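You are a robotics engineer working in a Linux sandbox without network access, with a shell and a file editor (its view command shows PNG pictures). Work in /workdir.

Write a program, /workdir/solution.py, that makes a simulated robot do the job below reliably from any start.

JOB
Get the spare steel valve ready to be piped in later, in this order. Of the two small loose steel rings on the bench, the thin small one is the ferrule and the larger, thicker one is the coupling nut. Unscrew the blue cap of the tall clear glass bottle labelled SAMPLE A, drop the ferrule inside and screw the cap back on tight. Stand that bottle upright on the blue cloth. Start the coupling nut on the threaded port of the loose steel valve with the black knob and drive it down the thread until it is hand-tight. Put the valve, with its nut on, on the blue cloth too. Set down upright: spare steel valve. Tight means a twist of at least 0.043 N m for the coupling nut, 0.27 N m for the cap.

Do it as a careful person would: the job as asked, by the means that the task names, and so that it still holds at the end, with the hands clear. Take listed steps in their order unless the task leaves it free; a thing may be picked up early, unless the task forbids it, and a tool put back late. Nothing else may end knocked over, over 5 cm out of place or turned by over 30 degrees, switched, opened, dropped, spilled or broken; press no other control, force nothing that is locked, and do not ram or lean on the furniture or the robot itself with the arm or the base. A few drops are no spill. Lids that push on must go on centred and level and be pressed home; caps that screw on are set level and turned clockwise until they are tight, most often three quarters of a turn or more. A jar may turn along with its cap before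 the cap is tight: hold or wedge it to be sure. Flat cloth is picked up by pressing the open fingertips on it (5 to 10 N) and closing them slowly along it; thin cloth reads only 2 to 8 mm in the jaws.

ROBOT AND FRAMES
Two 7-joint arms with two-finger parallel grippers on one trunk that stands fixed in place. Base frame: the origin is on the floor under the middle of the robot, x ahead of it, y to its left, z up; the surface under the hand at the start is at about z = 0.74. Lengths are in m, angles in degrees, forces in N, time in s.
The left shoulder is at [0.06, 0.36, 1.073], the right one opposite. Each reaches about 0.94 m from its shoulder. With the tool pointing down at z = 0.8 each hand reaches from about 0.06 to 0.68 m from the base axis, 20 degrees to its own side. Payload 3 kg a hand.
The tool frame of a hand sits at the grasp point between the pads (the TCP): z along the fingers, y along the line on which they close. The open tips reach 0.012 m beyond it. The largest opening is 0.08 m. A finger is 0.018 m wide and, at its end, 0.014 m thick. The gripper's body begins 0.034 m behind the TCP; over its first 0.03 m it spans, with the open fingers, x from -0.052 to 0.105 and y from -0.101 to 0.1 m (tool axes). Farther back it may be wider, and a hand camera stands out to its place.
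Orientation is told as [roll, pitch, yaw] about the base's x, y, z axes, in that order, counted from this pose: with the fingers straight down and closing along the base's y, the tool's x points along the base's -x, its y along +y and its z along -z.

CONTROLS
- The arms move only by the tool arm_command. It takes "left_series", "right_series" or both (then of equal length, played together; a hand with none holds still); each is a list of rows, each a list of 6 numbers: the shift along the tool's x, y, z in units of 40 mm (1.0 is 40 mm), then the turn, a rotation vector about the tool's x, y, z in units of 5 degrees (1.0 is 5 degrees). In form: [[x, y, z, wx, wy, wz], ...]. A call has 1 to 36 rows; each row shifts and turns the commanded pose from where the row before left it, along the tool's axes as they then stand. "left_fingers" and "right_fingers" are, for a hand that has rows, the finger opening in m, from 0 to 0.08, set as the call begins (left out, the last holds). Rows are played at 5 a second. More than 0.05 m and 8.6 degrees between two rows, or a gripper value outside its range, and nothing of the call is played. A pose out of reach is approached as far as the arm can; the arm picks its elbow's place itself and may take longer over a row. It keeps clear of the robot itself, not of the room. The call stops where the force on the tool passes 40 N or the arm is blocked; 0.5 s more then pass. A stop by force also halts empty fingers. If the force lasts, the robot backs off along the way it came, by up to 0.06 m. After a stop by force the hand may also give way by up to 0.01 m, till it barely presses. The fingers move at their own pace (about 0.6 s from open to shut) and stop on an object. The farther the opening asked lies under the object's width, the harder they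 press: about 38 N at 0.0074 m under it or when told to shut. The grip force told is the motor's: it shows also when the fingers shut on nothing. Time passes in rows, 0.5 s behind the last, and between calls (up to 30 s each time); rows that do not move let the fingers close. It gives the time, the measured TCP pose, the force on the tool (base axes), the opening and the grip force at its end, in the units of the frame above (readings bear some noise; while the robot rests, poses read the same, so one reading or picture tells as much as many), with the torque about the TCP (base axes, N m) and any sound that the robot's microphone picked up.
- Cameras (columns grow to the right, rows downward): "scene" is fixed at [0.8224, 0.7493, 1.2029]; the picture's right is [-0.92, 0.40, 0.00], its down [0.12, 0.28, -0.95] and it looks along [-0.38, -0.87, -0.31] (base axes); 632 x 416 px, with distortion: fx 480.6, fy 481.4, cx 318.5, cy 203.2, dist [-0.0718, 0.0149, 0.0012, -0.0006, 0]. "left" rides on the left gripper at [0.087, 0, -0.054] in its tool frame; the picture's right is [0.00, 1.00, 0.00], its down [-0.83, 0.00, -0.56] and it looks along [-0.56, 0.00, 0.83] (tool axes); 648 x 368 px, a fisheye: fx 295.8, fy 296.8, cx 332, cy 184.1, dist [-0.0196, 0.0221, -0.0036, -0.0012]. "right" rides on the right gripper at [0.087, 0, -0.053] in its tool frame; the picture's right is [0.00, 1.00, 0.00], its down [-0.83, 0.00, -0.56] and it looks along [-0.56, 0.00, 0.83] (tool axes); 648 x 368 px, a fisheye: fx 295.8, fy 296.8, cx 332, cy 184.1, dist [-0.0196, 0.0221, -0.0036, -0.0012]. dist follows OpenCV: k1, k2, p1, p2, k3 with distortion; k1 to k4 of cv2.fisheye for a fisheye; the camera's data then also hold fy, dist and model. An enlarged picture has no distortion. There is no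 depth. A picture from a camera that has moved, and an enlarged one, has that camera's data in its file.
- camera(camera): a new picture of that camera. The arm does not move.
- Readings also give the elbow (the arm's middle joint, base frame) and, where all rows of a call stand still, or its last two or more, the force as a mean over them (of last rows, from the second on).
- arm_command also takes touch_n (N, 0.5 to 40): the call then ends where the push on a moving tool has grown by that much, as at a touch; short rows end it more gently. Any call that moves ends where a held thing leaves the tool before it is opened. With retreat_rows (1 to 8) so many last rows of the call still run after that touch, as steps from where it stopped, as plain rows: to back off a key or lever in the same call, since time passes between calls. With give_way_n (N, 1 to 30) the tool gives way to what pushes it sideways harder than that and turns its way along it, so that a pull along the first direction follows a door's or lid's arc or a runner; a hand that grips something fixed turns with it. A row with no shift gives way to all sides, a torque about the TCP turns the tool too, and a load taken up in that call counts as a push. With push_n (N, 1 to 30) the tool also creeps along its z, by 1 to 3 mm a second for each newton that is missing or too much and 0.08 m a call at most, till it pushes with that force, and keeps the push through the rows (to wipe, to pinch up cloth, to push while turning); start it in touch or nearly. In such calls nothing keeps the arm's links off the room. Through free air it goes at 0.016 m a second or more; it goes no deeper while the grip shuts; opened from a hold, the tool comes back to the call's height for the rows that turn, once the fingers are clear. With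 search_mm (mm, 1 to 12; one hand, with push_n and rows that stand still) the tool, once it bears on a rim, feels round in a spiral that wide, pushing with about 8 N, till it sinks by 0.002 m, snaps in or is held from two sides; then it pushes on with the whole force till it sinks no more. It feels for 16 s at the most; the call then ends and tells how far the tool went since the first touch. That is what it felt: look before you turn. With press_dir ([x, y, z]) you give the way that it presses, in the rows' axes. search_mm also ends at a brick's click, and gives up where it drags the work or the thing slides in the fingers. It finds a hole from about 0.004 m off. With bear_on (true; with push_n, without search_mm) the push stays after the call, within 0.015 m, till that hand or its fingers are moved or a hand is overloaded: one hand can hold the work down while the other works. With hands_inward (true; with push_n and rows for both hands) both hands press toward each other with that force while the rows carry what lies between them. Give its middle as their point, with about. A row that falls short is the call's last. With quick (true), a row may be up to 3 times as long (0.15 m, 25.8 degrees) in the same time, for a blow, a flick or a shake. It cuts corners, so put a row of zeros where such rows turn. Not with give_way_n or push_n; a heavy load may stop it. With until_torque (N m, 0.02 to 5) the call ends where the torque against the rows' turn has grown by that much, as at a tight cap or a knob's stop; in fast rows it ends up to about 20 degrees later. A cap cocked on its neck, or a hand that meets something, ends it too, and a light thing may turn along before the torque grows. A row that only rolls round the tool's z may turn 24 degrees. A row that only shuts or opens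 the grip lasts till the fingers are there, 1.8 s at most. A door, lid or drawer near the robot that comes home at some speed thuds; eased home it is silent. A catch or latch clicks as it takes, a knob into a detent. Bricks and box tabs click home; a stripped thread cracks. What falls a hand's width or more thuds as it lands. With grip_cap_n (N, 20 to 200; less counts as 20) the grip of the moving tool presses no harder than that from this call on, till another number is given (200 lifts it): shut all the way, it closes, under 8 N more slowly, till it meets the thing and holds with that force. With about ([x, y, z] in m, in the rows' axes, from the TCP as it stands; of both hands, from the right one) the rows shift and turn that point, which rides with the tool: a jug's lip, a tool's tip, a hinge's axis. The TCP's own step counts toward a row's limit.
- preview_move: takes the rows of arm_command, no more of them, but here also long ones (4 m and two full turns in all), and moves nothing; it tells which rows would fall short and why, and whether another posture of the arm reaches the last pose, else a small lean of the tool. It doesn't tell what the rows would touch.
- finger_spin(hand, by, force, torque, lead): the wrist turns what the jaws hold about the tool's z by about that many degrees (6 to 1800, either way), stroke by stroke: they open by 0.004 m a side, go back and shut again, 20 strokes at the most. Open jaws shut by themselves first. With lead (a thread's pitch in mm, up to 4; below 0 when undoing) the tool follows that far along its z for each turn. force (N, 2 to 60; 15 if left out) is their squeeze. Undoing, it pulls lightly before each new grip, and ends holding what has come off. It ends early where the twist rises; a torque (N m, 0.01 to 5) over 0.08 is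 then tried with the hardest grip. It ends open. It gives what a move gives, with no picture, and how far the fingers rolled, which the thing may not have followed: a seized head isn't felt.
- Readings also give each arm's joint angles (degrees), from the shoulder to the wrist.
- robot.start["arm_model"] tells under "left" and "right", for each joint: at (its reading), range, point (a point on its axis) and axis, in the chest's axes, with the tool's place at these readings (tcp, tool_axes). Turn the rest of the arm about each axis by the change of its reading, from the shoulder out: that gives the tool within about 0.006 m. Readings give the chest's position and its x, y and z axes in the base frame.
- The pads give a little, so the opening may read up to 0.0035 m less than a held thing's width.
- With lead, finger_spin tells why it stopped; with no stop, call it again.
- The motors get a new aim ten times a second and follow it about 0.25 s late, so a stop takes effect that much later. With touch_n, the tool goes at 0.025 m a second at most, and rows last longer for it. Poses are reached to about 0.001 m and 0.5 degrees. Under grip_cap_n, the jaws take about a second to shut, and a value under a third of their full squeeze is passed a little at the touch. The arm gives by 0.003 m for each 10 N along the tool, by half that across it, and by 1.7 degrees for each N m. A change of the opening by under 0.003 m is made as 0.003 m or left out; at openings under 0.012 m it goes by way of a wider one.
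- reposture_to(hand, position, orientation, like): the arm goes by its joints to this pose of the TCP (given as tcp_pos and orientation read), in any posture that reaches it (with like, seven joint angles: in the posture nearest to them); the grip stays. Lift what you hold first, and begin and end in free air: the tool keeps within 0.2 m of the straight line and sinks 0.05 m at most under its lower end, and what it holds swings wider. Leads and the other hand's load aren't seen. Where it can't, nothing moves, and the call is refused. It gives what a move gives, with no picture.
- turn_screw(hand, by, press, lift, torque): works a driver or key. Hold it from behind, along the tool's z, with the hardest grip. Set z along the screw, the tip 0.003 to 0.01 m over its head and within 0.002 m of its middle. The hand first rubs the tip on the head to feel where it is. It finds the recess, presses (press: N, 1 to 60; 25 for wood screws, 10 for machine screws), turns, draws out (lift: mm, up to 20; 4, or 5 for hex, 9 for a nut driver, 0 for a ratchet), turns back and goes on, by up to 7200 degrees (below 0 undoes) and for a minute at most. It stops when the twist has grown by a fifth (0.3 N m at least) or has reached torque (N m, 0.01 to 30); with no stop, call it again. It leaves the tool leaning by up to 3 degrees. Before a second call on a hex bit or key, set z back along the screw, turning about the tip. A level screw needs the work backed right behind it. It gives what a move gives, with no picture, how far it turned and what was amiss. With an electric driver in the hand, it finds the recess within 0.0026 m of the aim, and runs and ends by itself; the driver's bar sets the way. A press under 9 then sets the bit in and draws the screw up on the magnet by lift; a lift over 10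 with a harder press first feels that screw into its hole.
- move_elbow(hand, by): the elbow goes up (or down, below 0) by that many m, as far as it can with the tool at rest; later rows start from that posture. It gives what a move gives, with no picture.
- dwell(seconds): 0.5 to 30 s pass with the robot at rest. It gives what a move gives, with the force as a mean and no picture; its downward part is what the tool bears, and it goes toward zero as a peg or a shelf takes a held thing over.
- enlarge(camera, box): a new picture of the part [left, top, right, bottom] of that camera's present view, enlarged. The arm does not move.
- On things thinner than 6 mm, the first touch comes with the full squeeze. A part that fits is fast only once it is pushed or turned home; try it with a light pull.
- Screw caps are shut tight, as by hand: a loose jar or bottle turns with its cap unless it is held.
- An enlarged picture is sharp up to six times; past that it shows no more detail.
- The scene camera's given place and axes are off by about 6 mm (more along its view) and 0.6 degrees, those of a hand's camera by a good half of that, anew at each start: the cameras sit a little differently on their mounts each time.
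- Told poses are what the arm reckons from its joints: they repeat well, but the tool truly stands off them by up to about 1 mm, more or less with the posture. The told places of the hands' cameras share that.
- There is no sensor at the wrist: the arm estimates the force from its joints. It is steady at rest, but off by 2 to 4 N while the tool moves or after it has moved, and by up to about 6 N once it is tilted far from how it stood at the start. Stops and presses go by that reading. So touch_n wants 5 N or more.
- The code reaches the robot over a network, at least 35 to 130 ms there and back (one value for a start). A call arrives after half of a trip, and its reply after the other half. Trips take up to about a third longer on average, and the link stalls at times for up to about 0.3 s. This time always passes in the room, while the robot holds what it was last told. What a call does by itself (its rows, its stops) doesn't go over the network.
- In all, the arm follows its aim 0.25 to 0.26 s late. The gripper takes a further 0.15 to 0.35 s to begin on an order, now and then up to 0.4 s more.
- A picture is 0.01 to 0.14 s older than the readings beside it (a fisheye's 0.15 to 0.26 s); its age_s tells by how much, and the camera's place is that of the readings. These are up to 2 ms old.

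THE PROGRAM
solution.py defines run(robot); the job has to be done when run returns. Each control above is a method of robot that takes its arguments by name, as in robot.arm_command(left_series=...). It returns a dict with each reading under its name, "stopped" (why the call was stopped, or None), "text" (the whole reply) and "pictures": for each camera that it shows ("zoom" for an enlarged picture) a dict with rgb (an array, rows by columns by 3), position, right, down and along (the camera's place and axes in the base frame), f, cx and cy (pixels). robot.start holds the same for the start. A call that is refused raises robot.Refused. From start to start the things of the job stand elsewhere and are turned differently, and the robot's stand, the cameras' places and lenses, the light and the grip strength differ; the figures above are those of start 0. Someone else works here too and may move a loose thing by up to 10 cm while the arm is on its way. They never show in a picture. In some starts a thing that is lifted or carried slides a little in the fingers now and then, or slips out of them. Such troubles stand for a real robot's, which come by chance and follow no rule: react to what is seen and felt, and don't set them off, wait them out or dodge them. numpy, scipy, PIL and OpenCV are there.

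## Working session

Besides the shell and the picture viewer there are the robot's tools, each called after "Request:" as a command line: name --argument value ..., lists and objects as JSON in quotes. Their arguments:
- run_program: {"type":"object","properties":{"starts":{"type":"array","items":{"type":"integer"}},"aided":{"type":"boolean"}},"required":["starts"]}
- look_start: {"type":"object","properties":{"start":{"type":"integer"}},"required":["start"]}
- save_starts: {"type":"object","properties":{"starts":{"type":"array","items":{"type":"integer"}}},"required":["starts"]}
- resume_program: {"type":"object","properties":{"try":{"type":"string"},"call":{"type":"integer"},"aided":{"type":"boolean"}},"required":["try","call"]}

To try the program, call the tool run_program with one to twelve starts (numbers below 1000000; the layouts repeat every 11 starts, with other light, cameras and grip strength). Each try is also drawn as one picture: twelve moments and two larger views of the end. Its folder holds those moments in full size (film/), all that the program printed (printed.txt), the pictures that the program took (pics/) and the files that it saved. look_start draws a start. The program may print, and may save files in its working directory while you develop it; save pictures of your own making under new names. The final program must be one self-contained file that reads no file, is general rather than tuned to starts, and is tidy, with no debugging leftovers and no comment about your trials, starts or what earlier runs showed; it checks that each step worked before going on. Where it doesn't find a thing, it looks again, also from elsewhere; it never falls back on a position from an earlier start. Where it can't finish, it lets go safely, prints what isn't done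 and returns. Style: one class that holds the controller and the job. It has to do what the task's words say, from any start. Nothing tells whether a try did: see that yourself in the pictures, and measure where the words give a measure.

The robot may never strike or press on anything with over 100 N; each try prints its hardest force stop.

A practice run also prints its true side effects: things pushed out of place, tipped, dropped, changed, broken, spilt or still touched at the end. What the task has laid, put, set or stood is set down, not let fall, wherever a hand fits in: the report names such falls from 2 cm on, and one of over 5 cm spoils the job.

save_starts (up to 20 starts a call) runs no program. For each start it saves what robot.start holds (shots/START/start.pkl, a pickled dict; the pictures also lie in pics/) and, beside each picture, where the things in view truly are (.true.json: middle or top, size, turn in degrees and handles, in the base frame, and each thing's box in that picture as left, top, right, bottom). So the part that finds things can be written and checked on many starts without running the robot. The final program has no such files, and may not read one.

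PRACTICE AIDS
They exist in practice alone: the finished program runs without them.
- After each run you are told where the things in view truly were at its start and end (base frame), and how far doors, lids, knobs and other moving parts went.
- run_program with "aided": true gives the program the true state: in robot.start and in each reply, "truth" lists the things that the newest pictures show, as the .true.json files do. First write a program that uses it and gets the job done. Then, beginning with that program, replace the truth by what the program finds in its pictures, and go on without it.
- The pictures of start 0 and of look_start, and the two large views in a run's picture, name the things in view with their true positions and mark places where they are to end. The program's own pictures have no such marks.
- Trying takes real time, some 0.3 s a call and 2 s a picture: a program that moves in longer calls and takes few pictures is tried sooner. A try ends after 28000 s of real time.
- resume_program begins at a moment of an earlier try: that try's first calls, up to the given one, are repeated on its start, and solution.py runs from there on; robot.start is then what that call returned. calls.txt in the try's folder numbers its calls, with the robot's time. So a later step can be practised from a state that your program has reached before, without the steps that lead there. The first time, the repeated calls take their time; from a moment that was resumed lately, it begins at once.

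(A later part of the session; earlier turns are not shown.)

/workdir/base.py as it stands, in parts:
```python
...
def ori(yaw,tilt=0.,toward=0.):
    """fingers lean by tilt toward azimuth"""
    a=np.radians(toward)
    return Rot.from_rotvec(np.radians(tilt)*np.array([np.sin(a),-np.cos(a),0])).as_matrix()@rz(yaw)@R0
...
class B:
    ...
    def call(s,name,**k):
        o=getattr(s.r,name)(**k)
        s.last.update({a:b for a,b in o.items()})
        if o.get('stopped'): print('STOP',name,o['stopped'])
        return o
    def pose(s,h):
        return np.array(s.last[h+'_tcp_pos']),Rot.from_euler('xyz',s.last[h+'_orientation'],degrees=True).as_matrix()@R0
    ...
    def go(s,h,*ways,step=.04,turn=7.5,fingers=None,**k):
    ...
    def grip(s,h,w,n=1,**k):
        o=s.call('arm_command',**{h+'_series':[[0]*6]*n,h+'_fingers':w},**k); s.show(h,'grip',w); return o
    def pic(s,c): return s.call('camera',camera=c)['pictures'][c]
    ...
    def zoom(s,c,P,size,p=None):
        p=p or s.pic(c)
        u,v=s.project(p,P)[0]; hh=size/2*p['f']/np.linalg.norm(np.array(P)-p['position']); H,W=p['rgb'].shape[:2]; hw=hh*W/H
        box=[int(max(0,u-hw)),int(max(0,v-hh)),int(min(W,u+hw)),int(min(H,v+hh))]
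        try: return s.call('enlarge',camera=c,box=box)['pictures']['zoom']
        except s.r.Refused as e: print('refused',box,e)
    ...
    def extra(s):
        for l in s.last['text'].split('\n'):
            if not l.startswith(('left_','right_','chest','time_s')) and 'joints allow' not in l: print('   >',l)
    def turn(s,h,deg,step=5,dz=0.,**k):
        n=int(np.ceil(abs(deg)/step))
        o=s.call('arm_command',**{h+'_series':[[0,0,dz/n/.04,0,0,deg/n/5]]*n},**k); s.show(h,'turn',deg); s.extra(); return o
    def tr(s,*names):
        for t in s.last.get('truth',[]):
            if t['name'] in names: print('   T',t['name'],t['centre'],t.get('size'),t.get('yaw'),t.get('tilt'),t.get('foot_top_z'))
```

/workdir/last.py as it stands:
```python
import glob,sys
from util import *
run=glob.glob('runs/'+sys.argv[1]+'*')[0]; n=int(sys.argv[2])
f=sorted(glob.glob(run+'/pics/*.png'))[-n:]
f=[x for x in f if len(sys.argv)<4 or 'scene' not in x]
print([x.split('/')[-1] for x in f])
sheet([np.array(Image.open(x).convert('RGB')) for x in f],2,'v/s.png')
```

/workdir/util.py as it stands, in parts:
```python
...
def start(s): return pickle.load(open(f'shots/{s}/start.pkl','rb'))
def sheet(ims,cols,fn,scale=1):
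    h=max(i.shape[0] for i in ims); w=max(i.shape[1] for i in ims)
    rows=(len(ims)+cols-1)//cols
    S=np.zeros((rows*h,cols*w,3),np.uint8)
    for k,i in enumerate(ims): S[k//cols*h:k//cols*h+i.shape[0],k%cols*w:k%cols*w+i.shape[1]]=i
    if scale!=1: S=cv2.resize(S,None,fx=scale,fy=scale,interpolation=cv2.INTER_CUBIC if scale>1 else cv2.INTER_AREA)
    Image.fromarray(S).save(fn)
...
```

```bash
cd /workdir; cut -c1-220 runs/016*/printed.txt | head -70
```

```text
[94.1] right go [ 0.392 -0.25   0.862] -> [0.3917, -0.249, 0.8615] [-0.2, 0.0, 134.9] F [-0.5, -1.0, 1.3] T [0.25, -0.03, 0.14] w 0.0322 32.7
STOP arm_command stopped in row 6 (right hand): the force on the tool changed by as much as was asked; the commanded pose now lies on the row's line, as far along as the tool got
[95.9] right go [ 0.392 -0.25   0.845] -> [0.3918, -0.2501, 0.8551] [-0.2, 0.0, 135.3] F [-1.4, -0.3, 1.1] T [0.12, -0.12, 0.24] w 0.0322 32.8
   > stopped in row 6 (right hand): the force on the tool changed by as much as was asked; the commanded pose now lies on the row's line, as far along as the tool got
   T spare angle valve [0.392, -0.25, 0.79] [0.081, 0.072, 0.1] -43.0 0 [0.74, 0.84]
   T coupling nut [0.392, -0.25, 0.847] [0.034, 0.032, 0.015] -146.0 0 [0.84, 0.855]
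STOP arm_command stopped in row 3 (right hand): it sank and bears again, or is held from two sides; the commanded pose is now the measured one
[101.8] right search -> [0.3888, -0.2496, 0.8461] [0.3, 0.3, 135.3] F [-0.7, -1.1, 1.2] T [0.28, -0.18, 0.19] w 0.0314 32.6
   > the right tool went since the first touch: [-0.003, 0.0004, -0.0092]
   > stopped in row 3 (right hand): it sank and bears again, or is held from two sides; the commanded pose is now the measured one
   T spare angle valve [0.391, -0.249, 0.79] [0.081, 0.072, 0.1] -44.0 1 [0.739, 0.84]
   T coupling nut [0.389, -0.249, 0.838] [0.034, 0.032, 0.015] -154.0 1 [0.83, 0.846]
[104.9] right turn 70 -> [0.3887, -0.2497, 0.8457] [-0.2, 0.5, 65.3] F [-1.9, -1.9, 4.0] T [0.36, -0.19, 0.15] w 0.0314 33.4
   T spare angle valve [0.391, -0.249, 0.79] [0.081, 0.072, 0.1] -44.0 1 [0.74, 0.84]
   T coupling nut [0.389, -0.25, 0.837] [0.034, 0.032, 0.015] 136.0 1 [0.83, 0.845]
[104.9] left -> [0.3883, -0.2454, 0.8163] [175.0, 86.1, -85.0] F [-1.9, -2.5, -3.4] T [-0.26, 0.01, 0.32] w 0.0224 33.3
[106.7] right grip 0.045 -> [0.3886, -0.2497, 0.8456] [-0.3, 0.5, 65.3] F [-0.3, -1.7, 0.2] T [0.38, -0.16, 0.16] w 0.0454 0.1
[109.4] right go [ 0.3887 -0.2497  0.8457] -> [0.389, -0.2496, 0.8446] [-0.2, 0.0, 135.0] F [0.4, 0.4, 1.2] T [0.11, -0.05, 0.08] w 0.0454 0.0
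[111.3] right grip 0 -> [0.389, -0.2496, 0.8446] [-0.2, 0.0, 134.8] F [0.6, 0.4, 1.3] T [0.13, -0.06, 0.08] w 0.0314 33.5
[114.0] right turn 70 -> [0.3893, -0.2497, 0.8442] [-0.5, -0.2, 64.9] F [-3.1, -4.2, 6.1] T [0.21, -0.24, -0.02] w 0.0314 32.5
   T spare angle valve [0.391, -0.248, 0.79] [0.081, 0.072, 0.1] -44.0 1 [0.74, 0.84]
   T coupling nut [0.39, -0.249, 0.837] [0.034, 0.032, 0.015] 66.0 1 [0.829, 0.845]
[114.0] left -> [0.3886, -0.2453, 0.8164] [170.5, 86.2, -89.5] F [0.1, -1.9, -2.8] T [-0.21, 0.1, 0.35] w 0.0224 33.3
[115.8] right grip 0.045 -> [0.3892, -0.2499, 0.8432] [0.1, -0.3, 64.9] F [-1.2, -1.1, 1.4] T [0.2, -0.19, 0.02] w 0.0445 0.1
[118.4] right go [ 0.3893 -0.2497  0.8442] -> [0.3891, -0.2494, 0.8436] [0.2, 0.2, 135.3] F [-0.5, -0.6, 0.2] T [0.26, -0.23, 0.12] w 0.0445 0.0
[120.4] right grip 0 -> [0.389, -0.2495, 0.8436] [0.3, 0.2, 135.1] F [-0.7, -2.0, -0.4] T [0.34, -0.19, 0.1] w 0.0314 32.9
[123.4] right turn 70 -> [0.3891, -0.2496, 0.8432] [-0.1, 0.4, 65.1] F [-2.8, -1.7, 4.0] T [0.21, -0.21, 0.11] w 0.0314 32.8
   T spare angle valve [0.391, -0.248, 0.79] [0.081, 0.072, 0.1] -44.0 1 [0.74, 0.84]
   T coupling nut [0.389, -0.25, 0.837] [0.034, 0.032, 0.015] -7.0 1 [0.829, 0.844]
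[123.4] left -> [0.3882, -0.2452, 0.8163] [174.7, 86.2, -85.3] F [-1.7, -1.9, -3.0] T [0.0, -0.09, 0.24] w 0.0224 33.3
[125.4] right grip 0.045 -> [0.389, -0.2496, 0.8432] [-0.2, 0.4, 65.2] F [-0.5, -1.5, 1.3] T [0.21, -0.15, 0.13] w 0.0445 0.1
[128.1] right go [ 0.3891 -0.2496  0.8432] -> [0.3891, -0.2497, 0.8421] [0.1, -0.2, 134.9] F [-1.6, -1.9, 0.8] T [0.19, -0.11, 0.14] w 0.0445 0.2
[130.0] right grip 0 -> [0.389, -0.2496, 0.8421] [0.1, -0.2, 135.0] F [-1.8, -1.9, 0.8] T [0.18, -0.1, 0.13] w 0.0316 32.6
[132.7] right turn 70 -> [0.389, -0.2496, 0.8417] [-0.3, 0.0, 64.9] F [-1.3, -0.5, 5.1] T [0.18, 0.03, 0.16] w 0.0316 33.5
   T spare angle valve [0.391, -0.248, 0.79] [0.081, 0.072, 0.1] -44.0 1 [0.74, 0.84]
   T coupling nut [0.389, -0.249, 0.836] [0.034, 0.032, 0.015] -79.0 1 [0.828, 0.844]
[132.7] left -> [0.3883, -0.2451, 0.8163] [174.5, 86.1, -85.5] F [-1.3, -1.7, -2.8] T [0.06, -0.15, 0.17] w 0.0224 33.1
[134.7] right grip 0.045 -> [0.3889, -0.2496, 0.8417] [-0.3, 0.0, 64.8] F [-0.7, -0.6, 1.1] T [0.24, -0.02, 0.19] w 0.0445 0.1
[137.4] right go [ 0.389  -0.2496  0.8417] -> [0.3891, -0.2499, 0.8406] [-0.2, -0.7, 135.4] F [-0.7, -2.1, 0.4] T [0.28, -0.11, 0.26] w 0.0445 0.2
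[139.3] right grip 0 -> [0.389, -0.2498, 0.8405] [-0.2, -0.7, 135.3] F [-1.2, -2.3, 0.4] T [0.3, -0.15, 0.27] w 0.0316 32.7
[141.9] right turn 70 -> [0.3891, -0.2498, 0.8401] [0.2, -0.3, 65.1] F [-2.5, -2.3, 3.9] T [0.1, -0.36, 0.17] w 0.0316 32.8
   T spare angle valve [0.391, -0.248, 0.79] [0.081, 0.072, 0.1] -44.0 1 [0.74, 0.84]
   T coupling nut [0.389, -0.249, 0.836] [0.034, 0.032, 0.015] -150.0 1 [0.828, 0.843]
[141.9] left -> [0.3884, -0.2451, 0.8163] [172.5, 86.1, -87.4] F [0.4, -2.2, -2.6] T [0.09, 0.03, 0.14] w 0.0224 32.7
[144.0] right grip 0.045 -> [0.389, -0.2496, 0.84] [0.1, -0.3, 65.1] F [-1.8, -1.8, 1.1] T [0.3, -0.19, 0.19] w 0.0445 0.0
[146.6] right go [ 0.3891 -0.2498  0.8401] -> [0.3886, -0.2496, 0.8392] [0.4, -0.4, 135.2] F [-1.8, -1.2, 2.2] T [0.33, -0.22, 0.16] w 0.0445 0.0
[148.6] right grip 0 -> [0.3887, -0.2495, 0.8393] [0.4, -0.4, 135.1] F [-1.4, -0.8, 1.8] T [0.32, -0.19, 0.17] w 0.0316 33.0
[151.2] right turn 70 -> [0.3891, -0.2495, 0.8389] [0.1, 0.0, 64.7] F [-3.1, 0.2, 4.9] T [-0.1, -0.24, 0.08] w 0.0316 32.9
   T spare angle valve [0.391, -0.248, 0.79] [0.081, 0.072, 0.1] -44.0 1 [0.74, 0.84]
   T coupling nut [0.389, -0.249, 0.835] [0.034, 0.032, 0.015] 137.0 1 [0.828, 0.843]
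[151.2] left -> [0.3883, -0.2451, 0.8163] [174.3, 86.1, -85.7] F [-1.0, -2.3, -3.0] T [-0.17, -0.06, 0.18] w 0.0224 33.2
[153.3] right grip 0.045 -> [0.389, -0.2495, 0.8389] [0.0, 0.0, 64.8] F [-1.5, 0.7, 1.6] T [-0.09, -0.2, 0.08] w 0.0445 0.0
[155.9] right go [ 0.3891 -0.2495  0.8389] -> [0.3888, -0.2489, 0.8377] [0.0, -0.2, 135.3] F [0.0, 0.6, 3.6] T [0.21, 0.05, 0.19] w 0.0445 0.1
[157.4] right grip 0 -> [0.3887, -0.2492, 0.8382] [0.3, -0.4, 135.3] F [-2.1, -1.3, 5.3] T [0.2, -0.27, 0.17] w 0.0316 33.0
[160.0] right turn 70 -> [0.389, -0.2496, 0.8379] [0.2, -0.1, 65.1] F [-2.9, -3.4, 8.2] T [0.12, -0.25, 0.14] w 0.0316 32.9
   T spare angle valve [0.391, -0.248, 0.79] [0.081, 0.072, 0.1] -44.0 0 [0.74, 0.84]
   T coupling nut [0.389, -0.25, 0.835] [0.034, 0.032, 0.015] 66.0 0 [0.827, 0.843]
[160.0] left -> [0.3882, -0.2453, 0.8162] [174.0, 86.1, -86.1] F [-1.2, -2.2, -3.2] T [-0.3, -0.06, 0.15] w 0.0224 32.9
[162.0] right grip 0.045 -> [0.3889, -0.2495, 0.8378] [0.1, 0.0, 65.0] F [-1.8, -1.6, 0.5] T [0.23, -0.14, 0.12] w 0.0445 0.0
[164.7] right go [ 0.389  -0.2496  0.8379] -> [0.3888, -0.2493, 0.8371] [0.4, -0.5, 135.4] F [-2.4, -0.2, 4.1] T [0.27, -0.09, 0.09] w 0.0445 0.1
[166.6] right grip 0 -> [0.3885, -0.2495, 0.8377] [0.4, -0.3, 135.4] F [-3.2, -1.3, 6.9] T [-0.05, -0.18, 0.19] w 0.0316 32.5
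STOP arm_command stopped in row 8 (right hand): the torque grew by the amount asked; the commanded pose is now the measured one
[169.6] right turn 70 -> [0.3888, -0.249, 0.8375] [0.3, 0.1, 93.5] F [-0.3, -2.5, 1.7] T [0.26, -0.07, 0.24] w 0.0316 33.1
   > stopped in row 8 (right hand): the torque grew by the amount asked; the commanded pose is now the measured one
   T spare angle valve [0.391, -0.248, 0.79] [0.081, 0.072, 0.1] -46.0 0 [0.74, 0.84]
   T coupling nut [0.389, -0.249, 0.835] [0.034, 0.032, 0.015] 23.0 0 [0.827, 0.842]
[169.6] left -> [0.3883, -0.2447, 0.8161] [177.2, 85.9, -83.6] F [-1.7, -2.5, -3.1] T [-0.27, -0.1, 0.1] w 0.0224 33.2
```

```bash
cd /workdir; cat > e13.py <<'E'
def run(robot):
    b=B(robot); h='right'
    c=np.array([.389,-.2496,.841])
    def see(): b.pic('left'); b.tr('coupling nut','spare angle valve')
    def regrip(y):
        b.grip(h,.045,2); b.go(h,(c,ori(y))); b.grip(h,0,2)
    regrip(100)
    for t in (.1,.15,.2,.3,.45,.7,1.0):
        print('--- t',t)
        o=b.turn(h,20,2,until_torque=t); see()
    regrip(70)
    for t in (.1,.2,.3,.45,.7,1.0):
        print('--- undo t',t)
        o=b.turn(h,-16,2,until_torque=t); see()
        if not o['stopped']: break
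E
cat base.py e13.py > solution.py; tail -3 runs/016*/calls.txt
```

```text
87 169.7 s camera
88 169.9 s camera
89 170.0 s enlarge
```

Request:
resume_program --try "016_start1" --call 89 --aided true

```text
start 1: the program ran to its end; ended at 194 s after 24 calls; force stops 0; side effects: spare valve is still touched; coupling nut is still touched; picture: runs/017_start1/film.png
truly, at the start (base frame, m): lab bottle middle [0.49, -0.218, 0.808], turned -128.0 degrees; steel ferrule middle [0.853, -0.144, 0.744], turned 164.0 degrees; wiping cloth middle [0.367, 0.098, 0.741], its own corners [[0.244, 0.224, 0.741], [0.24, -0.015, 0.741], [0.481, -0.022, 0.741], [0.486, 0.217, 0.741]], 100% lying open; spare angle valve middle [0.39, -0.497, 0.79], turned -39.0 degrees; slit foam collar middle [0.715, -0.436, 0.907]; front organiser lid middle [0.647, 0.227, 0.896], turned to -0.0 degrees (shut 0.0, open 100.0); cap middle [0.49, -0.218, 0.869], turned -128.0 degrees; spare valve knob middle [0.346, -0.465, 0.764], turned to -0.0 degrees (shut 0.0, open 180.0); foam pad middle [0.712, -0.434, 0.882]; ultrasonic cleaner lid middle [0.712, -0.446, 0.867], turned to -0.0 degrees (shut 0.0, open 100.0); soapy water tray middle [0.528, -0.45, 0.761], turned -90.0 degrees; second organiser lid middle [0.704, 0.227, 0.896], turned to -0.0 degrees (shut 0.0, open 100.0); third organiser lid middle [0.761, 0.227, 0.896], turned to -0.0 degrees (shut 0.0, open 100.0); measuring jug middle [0.59, -0.7, 0.812], turned -70.0 degrees; ultrasonic cleaner start key middle [0.704, -0.343, 0.815], slid to -0.0 (shut 0.0, open 0.002); lab thermometer middle [0.26, -0.6, 0.745], turned -90.0 degrees
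truly, at the end (base frame, m): lab bottle middle [0.391, 0.161, 0.809], turned -128.0 degrees; steel ferrule middle [0.853, -0.144, 0.744], turned 164.0 degrees; wiping cloth middle [0.367, 0.098, 0.741], its own corners [[0.244, 0.224, 0.741], [0.24, -0.015, 0.741], [0.481, -0.022, 0.741], [0.486, 0.217, 0.741]], 100% lying open; spare angle valve middle [0.391, -0.248, 0.79], turned -49.0 degrees; coupling nut middle [0.388, -0.249, 0.835], turned 39.0 degrees; spare valve knob middle [0.352, -0.208, 0.764], turned to 0.0 degrees (shut 0.0, open 180.0); soapy water tray middle [0.528, -0.45, 0.761], turned -90.0 degrees; marker pen middle [0.605, -0.025, 0.749], turned -82.0 degrees; ultrasonic cleaner start key middle [0.704, -0.343, 0.815], slid to -0.0 (shut 0.0, open 0.002); method sheet middle [0.734, -0.196, 0.74], its own corners [[0.607, -0.103, 0.74], [0.605, -0.285, 0.74], [0.862, -0.289, 0.74], [0.864, -0.107, 0.74]], 100% lying open; spare lead plug middle [0.734, -0.308, 0.748], turned -90.0 degrees; foam pad middle [0.712, -0.434, 0.882]; ultrasonic cleaner lid middle [0.712, -0.446, 0.867], turned to -0.0 degrees (shut 0.0, open 100.0); slit foam collar middle [0.715, -0.436, 0.907]; ultrasonic cleaner middle [0.721, -0.444, 0.802], turned -91.0 degrees; lab thermometer middle [0.26, -0.6, 0.745], turned -90.0 degrees
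truly, parts that move: front organiser lid turns from 0 (shut) to 100 (open) degrees: -0 at the start, -0 to -0 on the way, -0 at the end; spare valve knob turns from 0 (shut) to 180 (open) degrees: -0 at the start, -0 to -0 on the way, 0 at the end; ultrasonic cleaner lid turns from 0 (shut) to 100 (open) degrees: -0 at the start, -0 to -0 on the way, -0 at the end; second organiser lid turns from 0 (shut) to 100 (open) degrees: -0 at the start, -0 to -0 on the way, -0 at the end; third organiser lid turns from 0 (shut) to 100 (open) degrees: -0 at the start, -0 to -0 on the way, -0 at the end; ultrasonic cleaner start key slides from 0 (shut) to 2 (open) mm: -0 at the start, -0 to -0 on the way, -0 at the end
n 20 -> [0.388, -0.2496, 0.8406] [0.0, 0.1, 90.9] F [0.0, -0.8, 2.8] T [0.08, -0.16, 0.12] w 0.0316 32.8
   > stopped in row 3 (right hand): the torque grew by the amount asked; the commanded pose is now the measured one
   T spare angle valve [0.39, -0.247, 0.79] [0.081, 0.072, 0.1] -49.0 0 [0.74, 0.84]
   T coupling nut [0.388, -0.249, 0.835] [0.034, 0.032, 0.015] 20.0 0 [0.827, 0.842]
--- t 0.7
STOP arm_command stopped in row 3 (right hand): the torque grew by the amount asked; the commanded pose is now the measured one
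[182.2] right turn 20 -> [0.3874, -0.2494, 0.8407] [0.0, 0.2, 88.1] F [-1.0, -2.9, 1.5] T [0.36, -0.32, 0.32] w 0.0316 33.0
   > stopped in row 3 (right hand): the torque grew by the amount asked; the commanded pose is now the measured one
   T spare angle valve [0.39, -0.247, 0.79] [0.081, 0.072, 0.1] -51.0 0 [0.74, 0.84]
   T coupling nut [0.388, -0.249, 0.835] [0.034, 0.032, 0.015] 18.0 0 [0.827, 0.842]
--- t 1.0
[185.3] right turn 20 -> [0.387, -0.2494, 0.8408] [0.1, 0.2, 68.1] F [-2.9, -1.1, 0.8] T [0.11, -0.38, 0.46] w 0.0328 33.3
   T spare angle valve [0.39, -0.248, 0.79] [0.081, 0.072, 0.1] -52.0 0 [0.74, 0.84]
   T coupling nut [0.387, -0.249, 0.835] [0.034, 0.032, 0.015] 17.0 0 [0.827, 0.842]
[186.9] right grip 0.045 -> [0.387, -0.2494, 0.8408] [0.1, 0.2, 67.6] F [-2.7, -1.2, 0.8] T [0.11, -0.37, 0.21] w 0.0448 0.1
[187.8] right go [ 0.389  -0.2496  0.841 ] -> [0.3892, -0.2493, 0.8409] [-0.1, -0.3, 70.3] F [-0.2, -1.3, 0.6] T [0.12, -0.16, 0.04] w 0.0448 0.0
[189.8] right grip 0 -> [0.3882, -0.2493, 0.8405] [0.1, -0.1, 70.4] F [-3.5, 1.1, 1.0] T [0.1, -0.27, 0.06] w 0.0328 33.0
--- undo t 0.1
STOP arm_command stopped in row 3 (right hand): the torque grew by the amount asked; the commanded pose is now the measured one
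[191.0] right turn -16 -> [0.3882, -0.2493, 0.8405] [0.1, -0.1, 73.5] F [-1.3, -0.9, 0.8] T [0.15, -0.12, 0.09] w 0.0328 32.9
   > stopped in row 3 (right hand): the torque grew by the amount asked; the commanded pose is now the measured one
   T spare angle valve [0.391, -0.248, 0.79] [0.081, 0.072, 0.1] -49.0 0 [0.74, 0.84]
   T coupling nut [0.388, -0.249, 0.835] [0.034, 0.032, 0.015] 23.0 0 [0.827, 0.842]
--- undo t 0.2
[193.4] right turn -16 -> [0.3881, -0.2493, 0.8406] [0.0, 0.0, 89.3] F [-1.8, -2.5, 1.8] T [0.3, -0.2, 0.19] w 0.0328 32.8
   T spare angle valve [0.391, -0.248, 0.79] [0.081, 0.072, 0.1] -49.0 0 [0.74, 0.84]
   T coupling nut [0.388, -0.249, 0.835] [0.034, 0.032, 0.015] 39.0 0 [0.827, 0.842]
```

```bash
cd /workdir; grep -v "STOP" runs/017*/printed.txt | cut -c1-170 | head -70
```

```text
[171.5] right grip 0.045 -> [0.3889, -0.2488, 0.8377] [0.3, 0.1, 93.5] F [0.5, -1.6, 0.7] T [0.31, 0.07, 0.18] w 0.0445 0.0
[172.3] right go [ 0.389  -0.2496  0.841 ] -> [0.3895, -0.2496, 0.8408] [0.0, -0.3, 99.9] F [0.7, -0.8, 0.8] T [0.17, 0.09, 0.05] w 0.0445 0.0
[174.3] right grip 0 -> [0.3891, -0.2496, 0.8405] [-0.1, -0.3, 99.8] F [0.4, -1.2, 1.4] T [0.2, 0.08, 0.04] w 0.0319 33.7
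--- t 0.1
[175.6] right turn 20 -> [0.389, -0.2499, 0.8407] [0.2, 0.0, 96.0] F [-0.4, -2.0, 0.7] T [0.28, -0.2, 0.09] w 0.0316 33.6
   > stopped in row 4 (right hand): the torque grew by the amount asked; the commanded pose is now the measured one
   T spare angle valve [0.391, -0.248, 0.79] [0.081, 0.072, 0.1] -46.0 0 [0.74, 0.84]
   T coupling nut [0.389, -0.249, 0.835] [0.034, 0.032, 0.015] 23.0 0 [0.827, 0.842]
--- t 0.15
[176.8] right turn 20 -> [0.3888, -0.2499, 0.8407] [0.1, 0.0, 95.1] F [-1.0, -1.4, 0.5] T [0.32, -0.17, 0.15] w 0.0314 32.5
   > stopped in row 3 (right hand): the torque grew by the amount asked; the commanded pose is now the measured one
   T spare angle valve [0.391, -0.248, 0.79] [0.081, 0.072, 0.1] -46.0 0 [0.74, 0.84]
   T coupling nut [0.389, -0.249, 0.835] [0.034, 0.032, 0.015] 23.0 0 [0.827, 0.842]
--- t 0.2
[177.9] right turn 20 -> [0.3887, -0.2499, 0.8407] [0.0, 0.0, 94.6] F [0.0, -0.8, 0.6] T [0.21, -0.2, 0.08] w 0.0314 33.0
   > stopped in row 2 (right hand): the torque grew by the amount asked; the commanded pose is now the measured one
   T spare angle valve [0.391, -0.248, 0.79] [0.081, 0.072, 0.1] -46.0 0 [0.74, 0.84]
   T coupling nut [0.389, -0.249, 0.835] [0.034, 0.032, 0.015] 23.0 0 [0.827, 0.842]
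--- t 0.3
[179.2] right turn 20 -> [0.3883, -0.2498, 0.8406] [0.0, 0.0, 93.3] F [-1.1, -1.4, 2.9] T [0.2, -0.28, 0.23] w 0.0314 33.1
   > stopped in row 3 (right hand): the torque grew by the amount asked; the commanded pose is now the measured one
   T spare angle valve [0.391, -0.248, 0.79] [0.081, 0.072, 0.1] -47.0 0 [0.74, 0.84]
   T coupling nut [0.388, -0.249, 0.835] [0.034, 0.032, 0.015] 22.0 0 [0.827, 0.842]
--- t 0.45
[180.6] right turn 20 -> [0.388, -0.2496, 0.8406] [0.0, 0.1, 90.9] F [0.0, -0.8, 2.8] T [0.08, -0.16, 0.12] w 0.0316 32.8
   > stopped in row 3 (right hand): the torque grew by the amount asked; the commanded pose is now the measured one
   T spare angle valve [0.39, -0.247, 0.79] [0.081, 0.072, 0.1] -49.0 0 [0.74, 0.84]
   T coupling nut [0.388, -0.249, 0.835] [0.034, 0.032, 0.015] 20.0 0 [0.827, 0.842]
--- t 0.7
[182.2] right turn 20 -> [0.3874, -0.2494, 0.8407] [0.0, 0.2, 88.1] F [-1.0, -2.9, 1.5] T [0.36, -0.32, 0.32] w 0.0316 33.0
   > stopped in row 3 (right hand): the torque grew by the amount asked; the commanded pose is now the measured one
   T spare angle valve [0.39, -0.247, 0.79] [0.081, 0.072, 0.1] -51.0 0 [0.74, 0.84]
   T coupling nut [0.388, -0.249, 0.835] [0.034, 0.032, 0.015] 18.0 0 [0.827, 0.842]
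--- t 1.0
[185.3] right turn 20 -> [0.387, -0.2494, 0.8408] [0.1, 0.2, 68.1] F [-2.9, -1.1, 0.8] T [0.11, -0.38, 0.46] w 0.0328 33.3
   T spare angle valve [0.39, -0.248, 0.79] [0.081, 0.072, 0.1] -52.0 0 [0.74, 0.84]
   T coupling nut [0.387, -0.249, 0.835] [0.034, 0.032, 0.015] 17.0 0 [0.827, 0.842]
[186.9] right grip 0.045 -> [0.387, -0.2494, 0.8408] [0.1, 0.2, 67.6] F [-2.7, -1.2, 0.8] T [0.11, -0.37, 0.21] w 0.0448 0.1
[187.8] right go [ 0.389  -0.2496  0.841 ] -> [0.3892, -0.2493, 0.8409] [-0.1, -0.3, 70.3] F [-0.2, -1.3, 0.6] T [0.12, -0.16, 0.04] w 0.0448 0.0
[189.8] right grip 0 -> [0.3882, -0.2493, 0.8405] [0.1, -0.1, 70.4] F [-3.5, 1.1, 1.0] T [0.1, -0.27, 0.06] w 0.0328 33.0
--- undo t 0.1
[191.0] right turn -16 -> [0.3882, -0.2493, 0.8405] [0.1, -0.1, 73.5] F [-1.3, -0.9, 0.8] T [0.15, -0.12, 0.09] w 0.0328 32.9
   > stopped in row 3 (right hand): the torque grew by the amount asked; the commanded pose is now the measured one
   T spare angle valve [0.391, -0.248, 0.79] [0.081, 0.072, 0.1] -49.0 0 [0.74, 0.84]
   T coupling nut [0.388, -0.249, 0.835] [0.034, 0.032, 0.015] 23.0 0 [0.827, 0.842]
--- undo t 0.2
[193.4] right turn -16 -> [0.3881, -0.2493, 0.8406] [0.0, 0.0, 89.3] F [-1.8, -2.5, 1.8] T [0.3, -0.2, 0.19] w 0.0328 32.8
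   T spare angle valve [0.391, -0.248, 0.79] [0.081, 0.072, 0.1] -49.0 0 [0.74, 0.84]
   T coupling nut [0.388, -0.249, 0.835] [0.034, 0.032, 0.015] 39.0 0 [0.827, 0.842]
```

```bash
cd /workdir; cat > e14.py <<'E'
import pickle
def run(robot):
    b=B(robot); h='right'; D=[]; b.q=True
    def snap(tag,zoom=None):
        b.call('dwell',seconds=.5)
        p=dict(b.pic(h)); p['tool']=b.pose(h); p['tag']=tag; p['truth']=b.last.get('truth'); D.append(p)
        if zoom is not None:
            z=b.zoom(h,zoom[0],zoom[1],p)
            if z: z=dict(z); z['tool']=b.pose(h); z['tag']=tag+'z'; D.append(z)
        return p
    T={}
    def upd():
        for t in b.last.get('truth') or []: T[t['name']]=np.array(t['centre'])
    upd()
    p=dict(robot.start['pictures']['right']); p['tool']=b.pose(h); p['tag']='s'; p['truth']=robot.start['truth']; D.append(p)
    b.go('left',([.35,.45,1.15],ori(0)))
    for x,y,z,yaw,lean in [(.52,-.40,1.10,0,0),(.52,-.08,1.10,20,10),(.50,-.22,1.08,100,25),(.48,-.05,1.12,190,28),(.48,-.42,1.12,170,28),(.74,-.36,1.10,180,32),(.72,-.10,1.10,195,32)]:
        b.go(h,([x,y,z],ori(yaw,lean,yaw+180))); b.extra(); snap('s'); upd()
    c=T['wiping cloth']; nut=np.array([.9+c[0]-.417,-.165+c[1]-.148,.755])
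    def az(p): return np.degrees(np.arctan2(p[1]+.36,p[0]-.06))
    def view(tag,P,yaw,lean,d):
        R=ori(yaw,lean,yaw+180); cam=np.array([.087,0,-.053])+d*np.array([-.56,0,.83])
        b.go(h,(P-R@cam,R)); b.extra(); snap(tag,(P,.12)); upd()
    view('nut',nut,180+az(nut),45,.28); view('nut',nut,180+az(nut),45,.20)
    f=T['steel ferrule']; view('fer',f,180+az(f),34,.30); view('fer',f,180+az(f),25,.24)
    b.go(h,([.55,-.25,1.08],ori(100)))
    k=T['cap']+[0,0,.013]; view('cap',k,100,25,.24); view('cap',k,100,0,.15)
    b.go(h,([.5,-.3,1.05],ori(100)))
    v=T['spare angle valve']+[0,0,.05]; view('val',v,az(v)+90,25,.26); view('val',v,az(v)+90,0,.155)
    pickle.dump((D,T),open('data.pkl','wb'))
E
cat base.py e14.py > solution.py
```

```text
(no output)
```

Request:
run_program --starts '[3]' --aided true

```text
start 3: the program ran to its end; ended at 64 s after 56 calls; force stops 0; side effects: none; picture: runs/018_start3/film.png
truly, at the start (base frame, m): lab bottle middle [0.541, -0.294, 0.808], turned 100.0 degrees; steel ferrule middle [0.676, -0.379, 0.744], turned 121.0 degrees; wiping cloth middle [0.367, -0.002, 0.741], its own corners [[0.244, 0.124, 0.741], [0.24, -0.115, 0.741], [0.481, -0.122, 0.741], [0.486, 0.117, 0.741]], 100% lying open; spare angle valve middle [0.299, -0.269, 0.79], turned 68.0 degrees; front organiser lid middle [0.647, 0.127, 0.896], turned to -0.0 degrees (shut 0.0, open 100.0); second organiser lid middle [0.704, 0.127, 0.896], turned to -0.0 degrees (shut 0.0, open 100.0); cap middle [0.541, -0.294, 0.869], turned 100.0 degrees; third organiser lid middle [0.761, 0.127, 0.896], turned to -0.0 degrees (shut 0.0, open 100.0); centring ring middle [0.646, 0.127, 0.832], turned -10.0 degrees; flange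 clamp middle [0.748, 0.042, 0.836], turned -90.0 degrees; spare valve knob middle [0.281, -0.322, 0.764], turned to -0.0 degrees (shut 0.0, open 180.0); rear organiser lid middle [0.818, 0.127, 0.896], turned to -0.0 degrees (shut 0.0, open 100.0); flange clamp middle [0.746, 0.13, 0.836], turned -90.0 degrees; hose nozzle middle [0.815, 0.049, 0.851], turned 30.0 degrees; lid middle [0.54, 0.21, 0.829], turned -90.0 degrees; hose nozzle middle [0.817, 0.101, 0.851], turned -10.0 degrees
truly, at the end (base frame, m): lab bottle middle [0.541, -0.294, 0.808], turned 100.0 degrees; steel ferrule middle [0.676, -0.379, 0.744], turned 121.0 degrees; wiping cloth middle [0.367, -0.002, 0.741], its own corners [[0.244, 0.124, 0.741], [0.24, -0.115, 0.741], [0.481, -0.122, 0.741], [0.486, 0.117, 0.741]], 100% lying open; spare angle valve middle [0.299, -0.269, 0.79], turned 68.0 degrees; spare valve knob middle [0.281, -0.322, 0.764], turned to -0.0 degrees (shut 0.0, open 180.0); cap middle [0.541, -0.294, 0.869], turned 100.0 degrees; marker pen middle [0.605, -0.125, 0.749], turned -82.0 degrees; soapy water tray middle [0.528, -0.55, 0.761], turned -90.0 degrees; lid middle [0.54, 0.29, 0.829], turned -90.0 degrees; lid middle [0.54, 0.21, 0.829], turned -90.0 degrees; silica gel jar middle [0.54, 0.29, 0.786], turned -90.0 degrees
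truly, parts that move: front organiser lid turns from 0 (shut) to 100 (open) degrees: -0 at the start, -0 to -0 on the way, -0 at the end; second organiser lid turns from 0 (shut) to 100 (open) degrees: -0 at the start, -0 to -0 on the way, -0 at the end; third organiser lid turns from 0 (shut) to 100 (open) degrees: -0 at the start, -0 to -0 on the way, -0 at the end; spare valve knob turns from 0 (shut) to 180 (open) degrees: -0 at the start, -0 to -0 on the way, -0 at the end; rear organiser lid turns from 0 (shut) to 100 (open) degrees: -0 at the start, -0 to -0 on the way, -0 at the end; ultrasonic cleaner lid turns from 0 (shut) to 100 (open) degrees: -0 at the start, -0 to -0 on the way, -0 at the end; ultrasonic cleaner start key slides from 0 (shut) to 2 (open) mm: -0 at the start, -0 to -0 on the way, -0 at the end; lower rod holder bolt turns from 0 (shut) to 360 (open) degrees: 0 at the start, 0 to 0 on the way, 0 at the end
 -17.2, 7.6, 138.3, -18.7, 35.4, -138.8]
[24.1] right go [ 0.48 -0.42  1.12] -> [0.48, -0.4208, 1.1208] [-0.2, 28.1, 170.3] F [0.8, -0.2, 1.0] T [0.01, 0.06, -0.23] w 0.0802 0.1 q [12.3, -39.7, -20.6, 155.3, -24.4, 36.1, -160.9]
[27.4] right go [ 0.74 -0.36  1.1 ] -> [0.7403, -0.3604, 1.0998] [0.0, 31.8, 179.7] F [3.2, 0.0, 1.6] T [-0.11, 0.24, -0.12] w 0.0802 0.1 q [27.0, 10.2, -27.7, 114.3, 9.4, 25.1, -186.1]
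[31.4] right go [ 0.72 -0.1   1.1 ] -> [0.7196, -0.1019, 1.1003] [-0.1, 32.0, -165.0] F [2.8, 0.5, 2.1] T [-0.05, 0.27, -0.16] w 0.0802 0.0 q [37.1, 14.1, -16.4, 108.1, 0.4, 26.5, -173.0]
[35.7] right go [ 0.7726 -0.3194  0.9312] -> [0.772, -0.3182, 0.9317] [-0.1, 45.0, -176.7] F [2.4, -1.7, 0.4] T [0.19, 0.15, -0.15] w 0.0802 0.0 q [2.2, 31.2, 2.7, 117.3, 7.3, -13.7, -187.2]
[39.0] right go [ 0.7879 -0.3185  0.8526] -> [0.7875, -0.3195, 0.8522] [-0.1, 45.0, -176.7] F [3.5, -1.0, 1.8] T [0.1, 0.4, -0.02] w 0.0802 0.0 q [1.4, 43.6, 2.8, 110.4, 4.0, -19.0, -185.1]
[42.4] right go [ 0.6336 -0.3777  0.9518] -> [0.6334, -0.3764, 0.9527] [0.2, 34.1, 178.1] F [1.2, -1.6, -0.7] T [0.06, 0.14, -0.12] w 0.0802 0.1 q [1.8, 8.7, -3.0, 142.8, 1.9, -5.6, -181.0]
[44.8] right go [ 0.6572 -0.3784  0.8965] -> [0.6575, -0.3785, 0.8971] [0.1, 24.8, 178.0] F [0.4, -0.5, 2.1] T [0.08, 0.13, -0.18] w 0.0802 0.0 q [2.1, 18.3, -3.1, 133.5, 5.2, 3.5, -183.7]
[49.8] right go [ 0.55 -0.25  1.08] -> [0.5496, -0.2499, 1.0811] [-0.1, -0.1, 100.0] F [0.8, -1.6, -0.1] T [0.29, 0.06, -0.19] w 0.0802 0.0 q [19.6, -8.3, -6.8, 126.6, -1.0, 61.6, -86.5]
[51.2] right go [ 0.5377 -0.2755  1.0345] -> [0.5377, -0.2765, 1.034] [0.0, 25.1, 100.3] F [0.3, 1.2, 0.9] T [-0.09, 0.1, -0.29] w 0.0802 0.0 q [18.8, -6.0, -1.0, 132.1, -28.9, 60.8, -66.6]
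[54.0] right go [ 0.5405 -0.291   0.9535] -> [0.5401, -0.2906, 0.9536] [0.4, -0.2, 99.6] F [0.0, -0.2, 1.1] T [0.06, 0.08, 0.06] w 0.0802 0.1 q [16.0, -0.6, -7.8, 138.3, 0.1, 42.6, -91.6]
[56.6] right go [ 0.5  -0.3   1.05] -> [0.4993, -0.3003, 1.0493] [-0.2, 0.1, 100.1] F [1.1, -1.3, -0.8] T [0.21, 0.02, -0.19] w 0.0802 0.1 q [15.3, -16.8, -7.2, 140.1, -2.6, 56.3, -90.3]
[58.4] right go [ 0.2934 -0.2543  1.0123] -> [0.293, -0.255, 1.0121] [-0.3, 25.0, 111.1] F [2.0, -1.3, 0.3] T [0.19, 0.15, -0.17] w 0.0802 0.1 q [26.3, -50.6, 14.7, 170.4, -14.3, 65.9, -69.4]
[62.1] right go [ 0.2989 -0.2688  0.9156] -> [0.2994, -0.2689, 0.9164] [0.0, 0.5, 110.8] F [1.9, -0.3, 0.4] T [0.14, 0.14, -0.18] w 0.0802 0.1 q [-33.5, -85.8, 74.9, 173.7, 74.2, 87.1, -138.2]
```

```bash
cd /workdir; cut -c1-250 runs/018*/printed.txt | sed -e 's/ F \[.*w / w /'; python3 last.py 018 30 >/dev/null; python3 - <<'E'
import pickle,glob
from util import *
D,T=pickle.load(open(glob.glob('runs/018*/data.pkl')[0],'rb'))
sheet([p['rgb'] for p in D if p['tag']=='s'],2,'v/s.png')
sheet([p['rgb'] for p in D if p['tag']!='s'],4,'v/t.png',.7)
E
```

```text
[3.4] left go [0.35 0.45 1.15] -> [0.3492, 0.4495, 1.1507] [-0.2, -0.1, 0.0] w 0.0802 0.0 q [8.9, -51.0, -19.4, 147.7, -14.8, 81.8, -1.4]
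[5.0] right go [ 0.52 -0.4   1.1 ] -> [0.5201, -0.3991, 1.1005] [0.0, 0.1, 0.0] w 0.0802 0.1 q [-2.6, -15.9, -2.1, 131.6, -0.6, 64.5, -4.4]
[9.2] right go [ 0.52 -0.08  1.1 ] -> [0.5207, -0.0821, 1.1007] [0.2, 10.1, 20.1] w 0.0802 0.0 q [13.8, 3.2, 17.0, 108.5, 1.1, 78.3, 10.5]
[14.8] right go [ 0.5  -0.22  1.08] -> [0.4992, -0.2183, 1.08] [-0.2, 24.9, 99.6] w 0.0802 0.1 q [13.1, -11.5, 12.9, 130.4, -22.9, 69.3, -64.3]
[20.3] right go [ 0.48 -0.05  1.12] -> [0.48, -0.05, 1.1189] [0.2, 28.0, -169.6] w 0.0802 0.0 q [30.7, -17.2, 7.6, 138.3, -18.7, 35.4, -138.8]
[24.1] right go [ 0.48 -0.42  1.12] -> [0.48, -0.4208, 1.1208] [-0.2, 28.1, 170.3] w 0.0802 0.1 q [12.3, -39.7, -20.6, 155.3, -24.4, 36.1, -160.9]
[27.4] right go [ 0.74 -0.36  1.1 ] -> [0.7403, -0.3604, 1.0998] [0.0, 31.8, 179.7] w 0.0802 0.1 q [27.0, 10.2, -27.7, 114.3, 9.4, 25.1, -186.1]
[31.4] right go [ 0.72 -0.1   1.1 ] -> [0.7196, -0.1019, 1.1003] [-0.1, 32.0, -165.0] w 0.0802 0.0 q [37.1, 14.1, -16.4, 108.1, 0.4, 26.5, -173.0]
[35.7] right go [ 0.7726 -0.3194  0.9312] -> [0.772, -0.3182, 0.9317] [-0.1, 45.0, -176.7] w 0.0802 0.0 q [2.2, 31.2, 2.7, 117.3, 7.3, -13.7, -187.2]
[39.0] right go [ 0.7879 -0.3185  0.8526] -> [0.7875, -0.3195, 0.8522] [-0.1, 45.0, -176.7] w 0.0802 0.0 q [1.4, 43.6, 2.8, 110.4, 4.0, -19.0, -185.1]
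[42.4] right go [ 0.6336 -0.3777  0.9518] -> [0.6334, -0.3764, 0.9527] [0.2, 34.1, 178.1] w 0.0802 0.1 q [1.8, 8.7, -3.0, 142.8, 1.9, -5.6, -181.0]
[44.8] right go [ 0.6572 -0.3784  0.8965] -> [0.6575, -0.3785, 0.8971] [0.1, 24.8, 178.0] w 0.0802 0.0 q [2.1, 18.3, -3.1, 133.5, 5.2, 3.5, -183.7]
[49.8] right go [ 0.55 -0.25  1.08] -> [0.5496, -0.2499, 1.0811] [-0.1, -0.1, 100.0] w 0.0802 0.0 q [19.6, -8.3, -6.8, 126.6, -1.0, 61.6, -86.5]
[51.2] right go [ 0.5377 -0.2755  1.0345] -> [0.5377, -0.2765, 1.034] [0.0, 25.1, 100.3] w 0.0802 0.0 q [18.8, -6.0, -1.0, 132.1, -28.9, 60.8, -66.6]
[54.0] right go [ 0.5405 -0.291   0.9535] -> [0.5401, -0.2906, 0.9536] [0.4, -0.2, 99.6] w 0.0802 0.1 q [16.0, -0.6, -7.8, 138.3, 0.1, 42.6, -91.6]
[56.6] right go [ 0.5  -0.3   1.05] -> [0.4993, -0.3003, 1.0493] [-0.2, 0.1, 100.1] w 0.0802 0.1 q [15.3, -16.8, -7.2, 140.1, -2.6, 56.3, -90.3]
[58.4] right go [ 0.2934 -0.2543  1.0123] -> [0.293, -0.255, 1.0121] [-0.3, 25.0, 111.1] w 0.0802 0.1 q [26.3, -50.6, 14.7, 170.4, -14.3, 65.9, -69.4]
[62.1] right go [ 0.2989 -0.2688  0.9156] -> [0.2994, -0.2689, 0.9164] [0.0, 0.5, 110.8] w 0.0802 0.1 q [-33.5, -85.8, 74.9, 173.7, 74.2, 87.1, -138.2]
```

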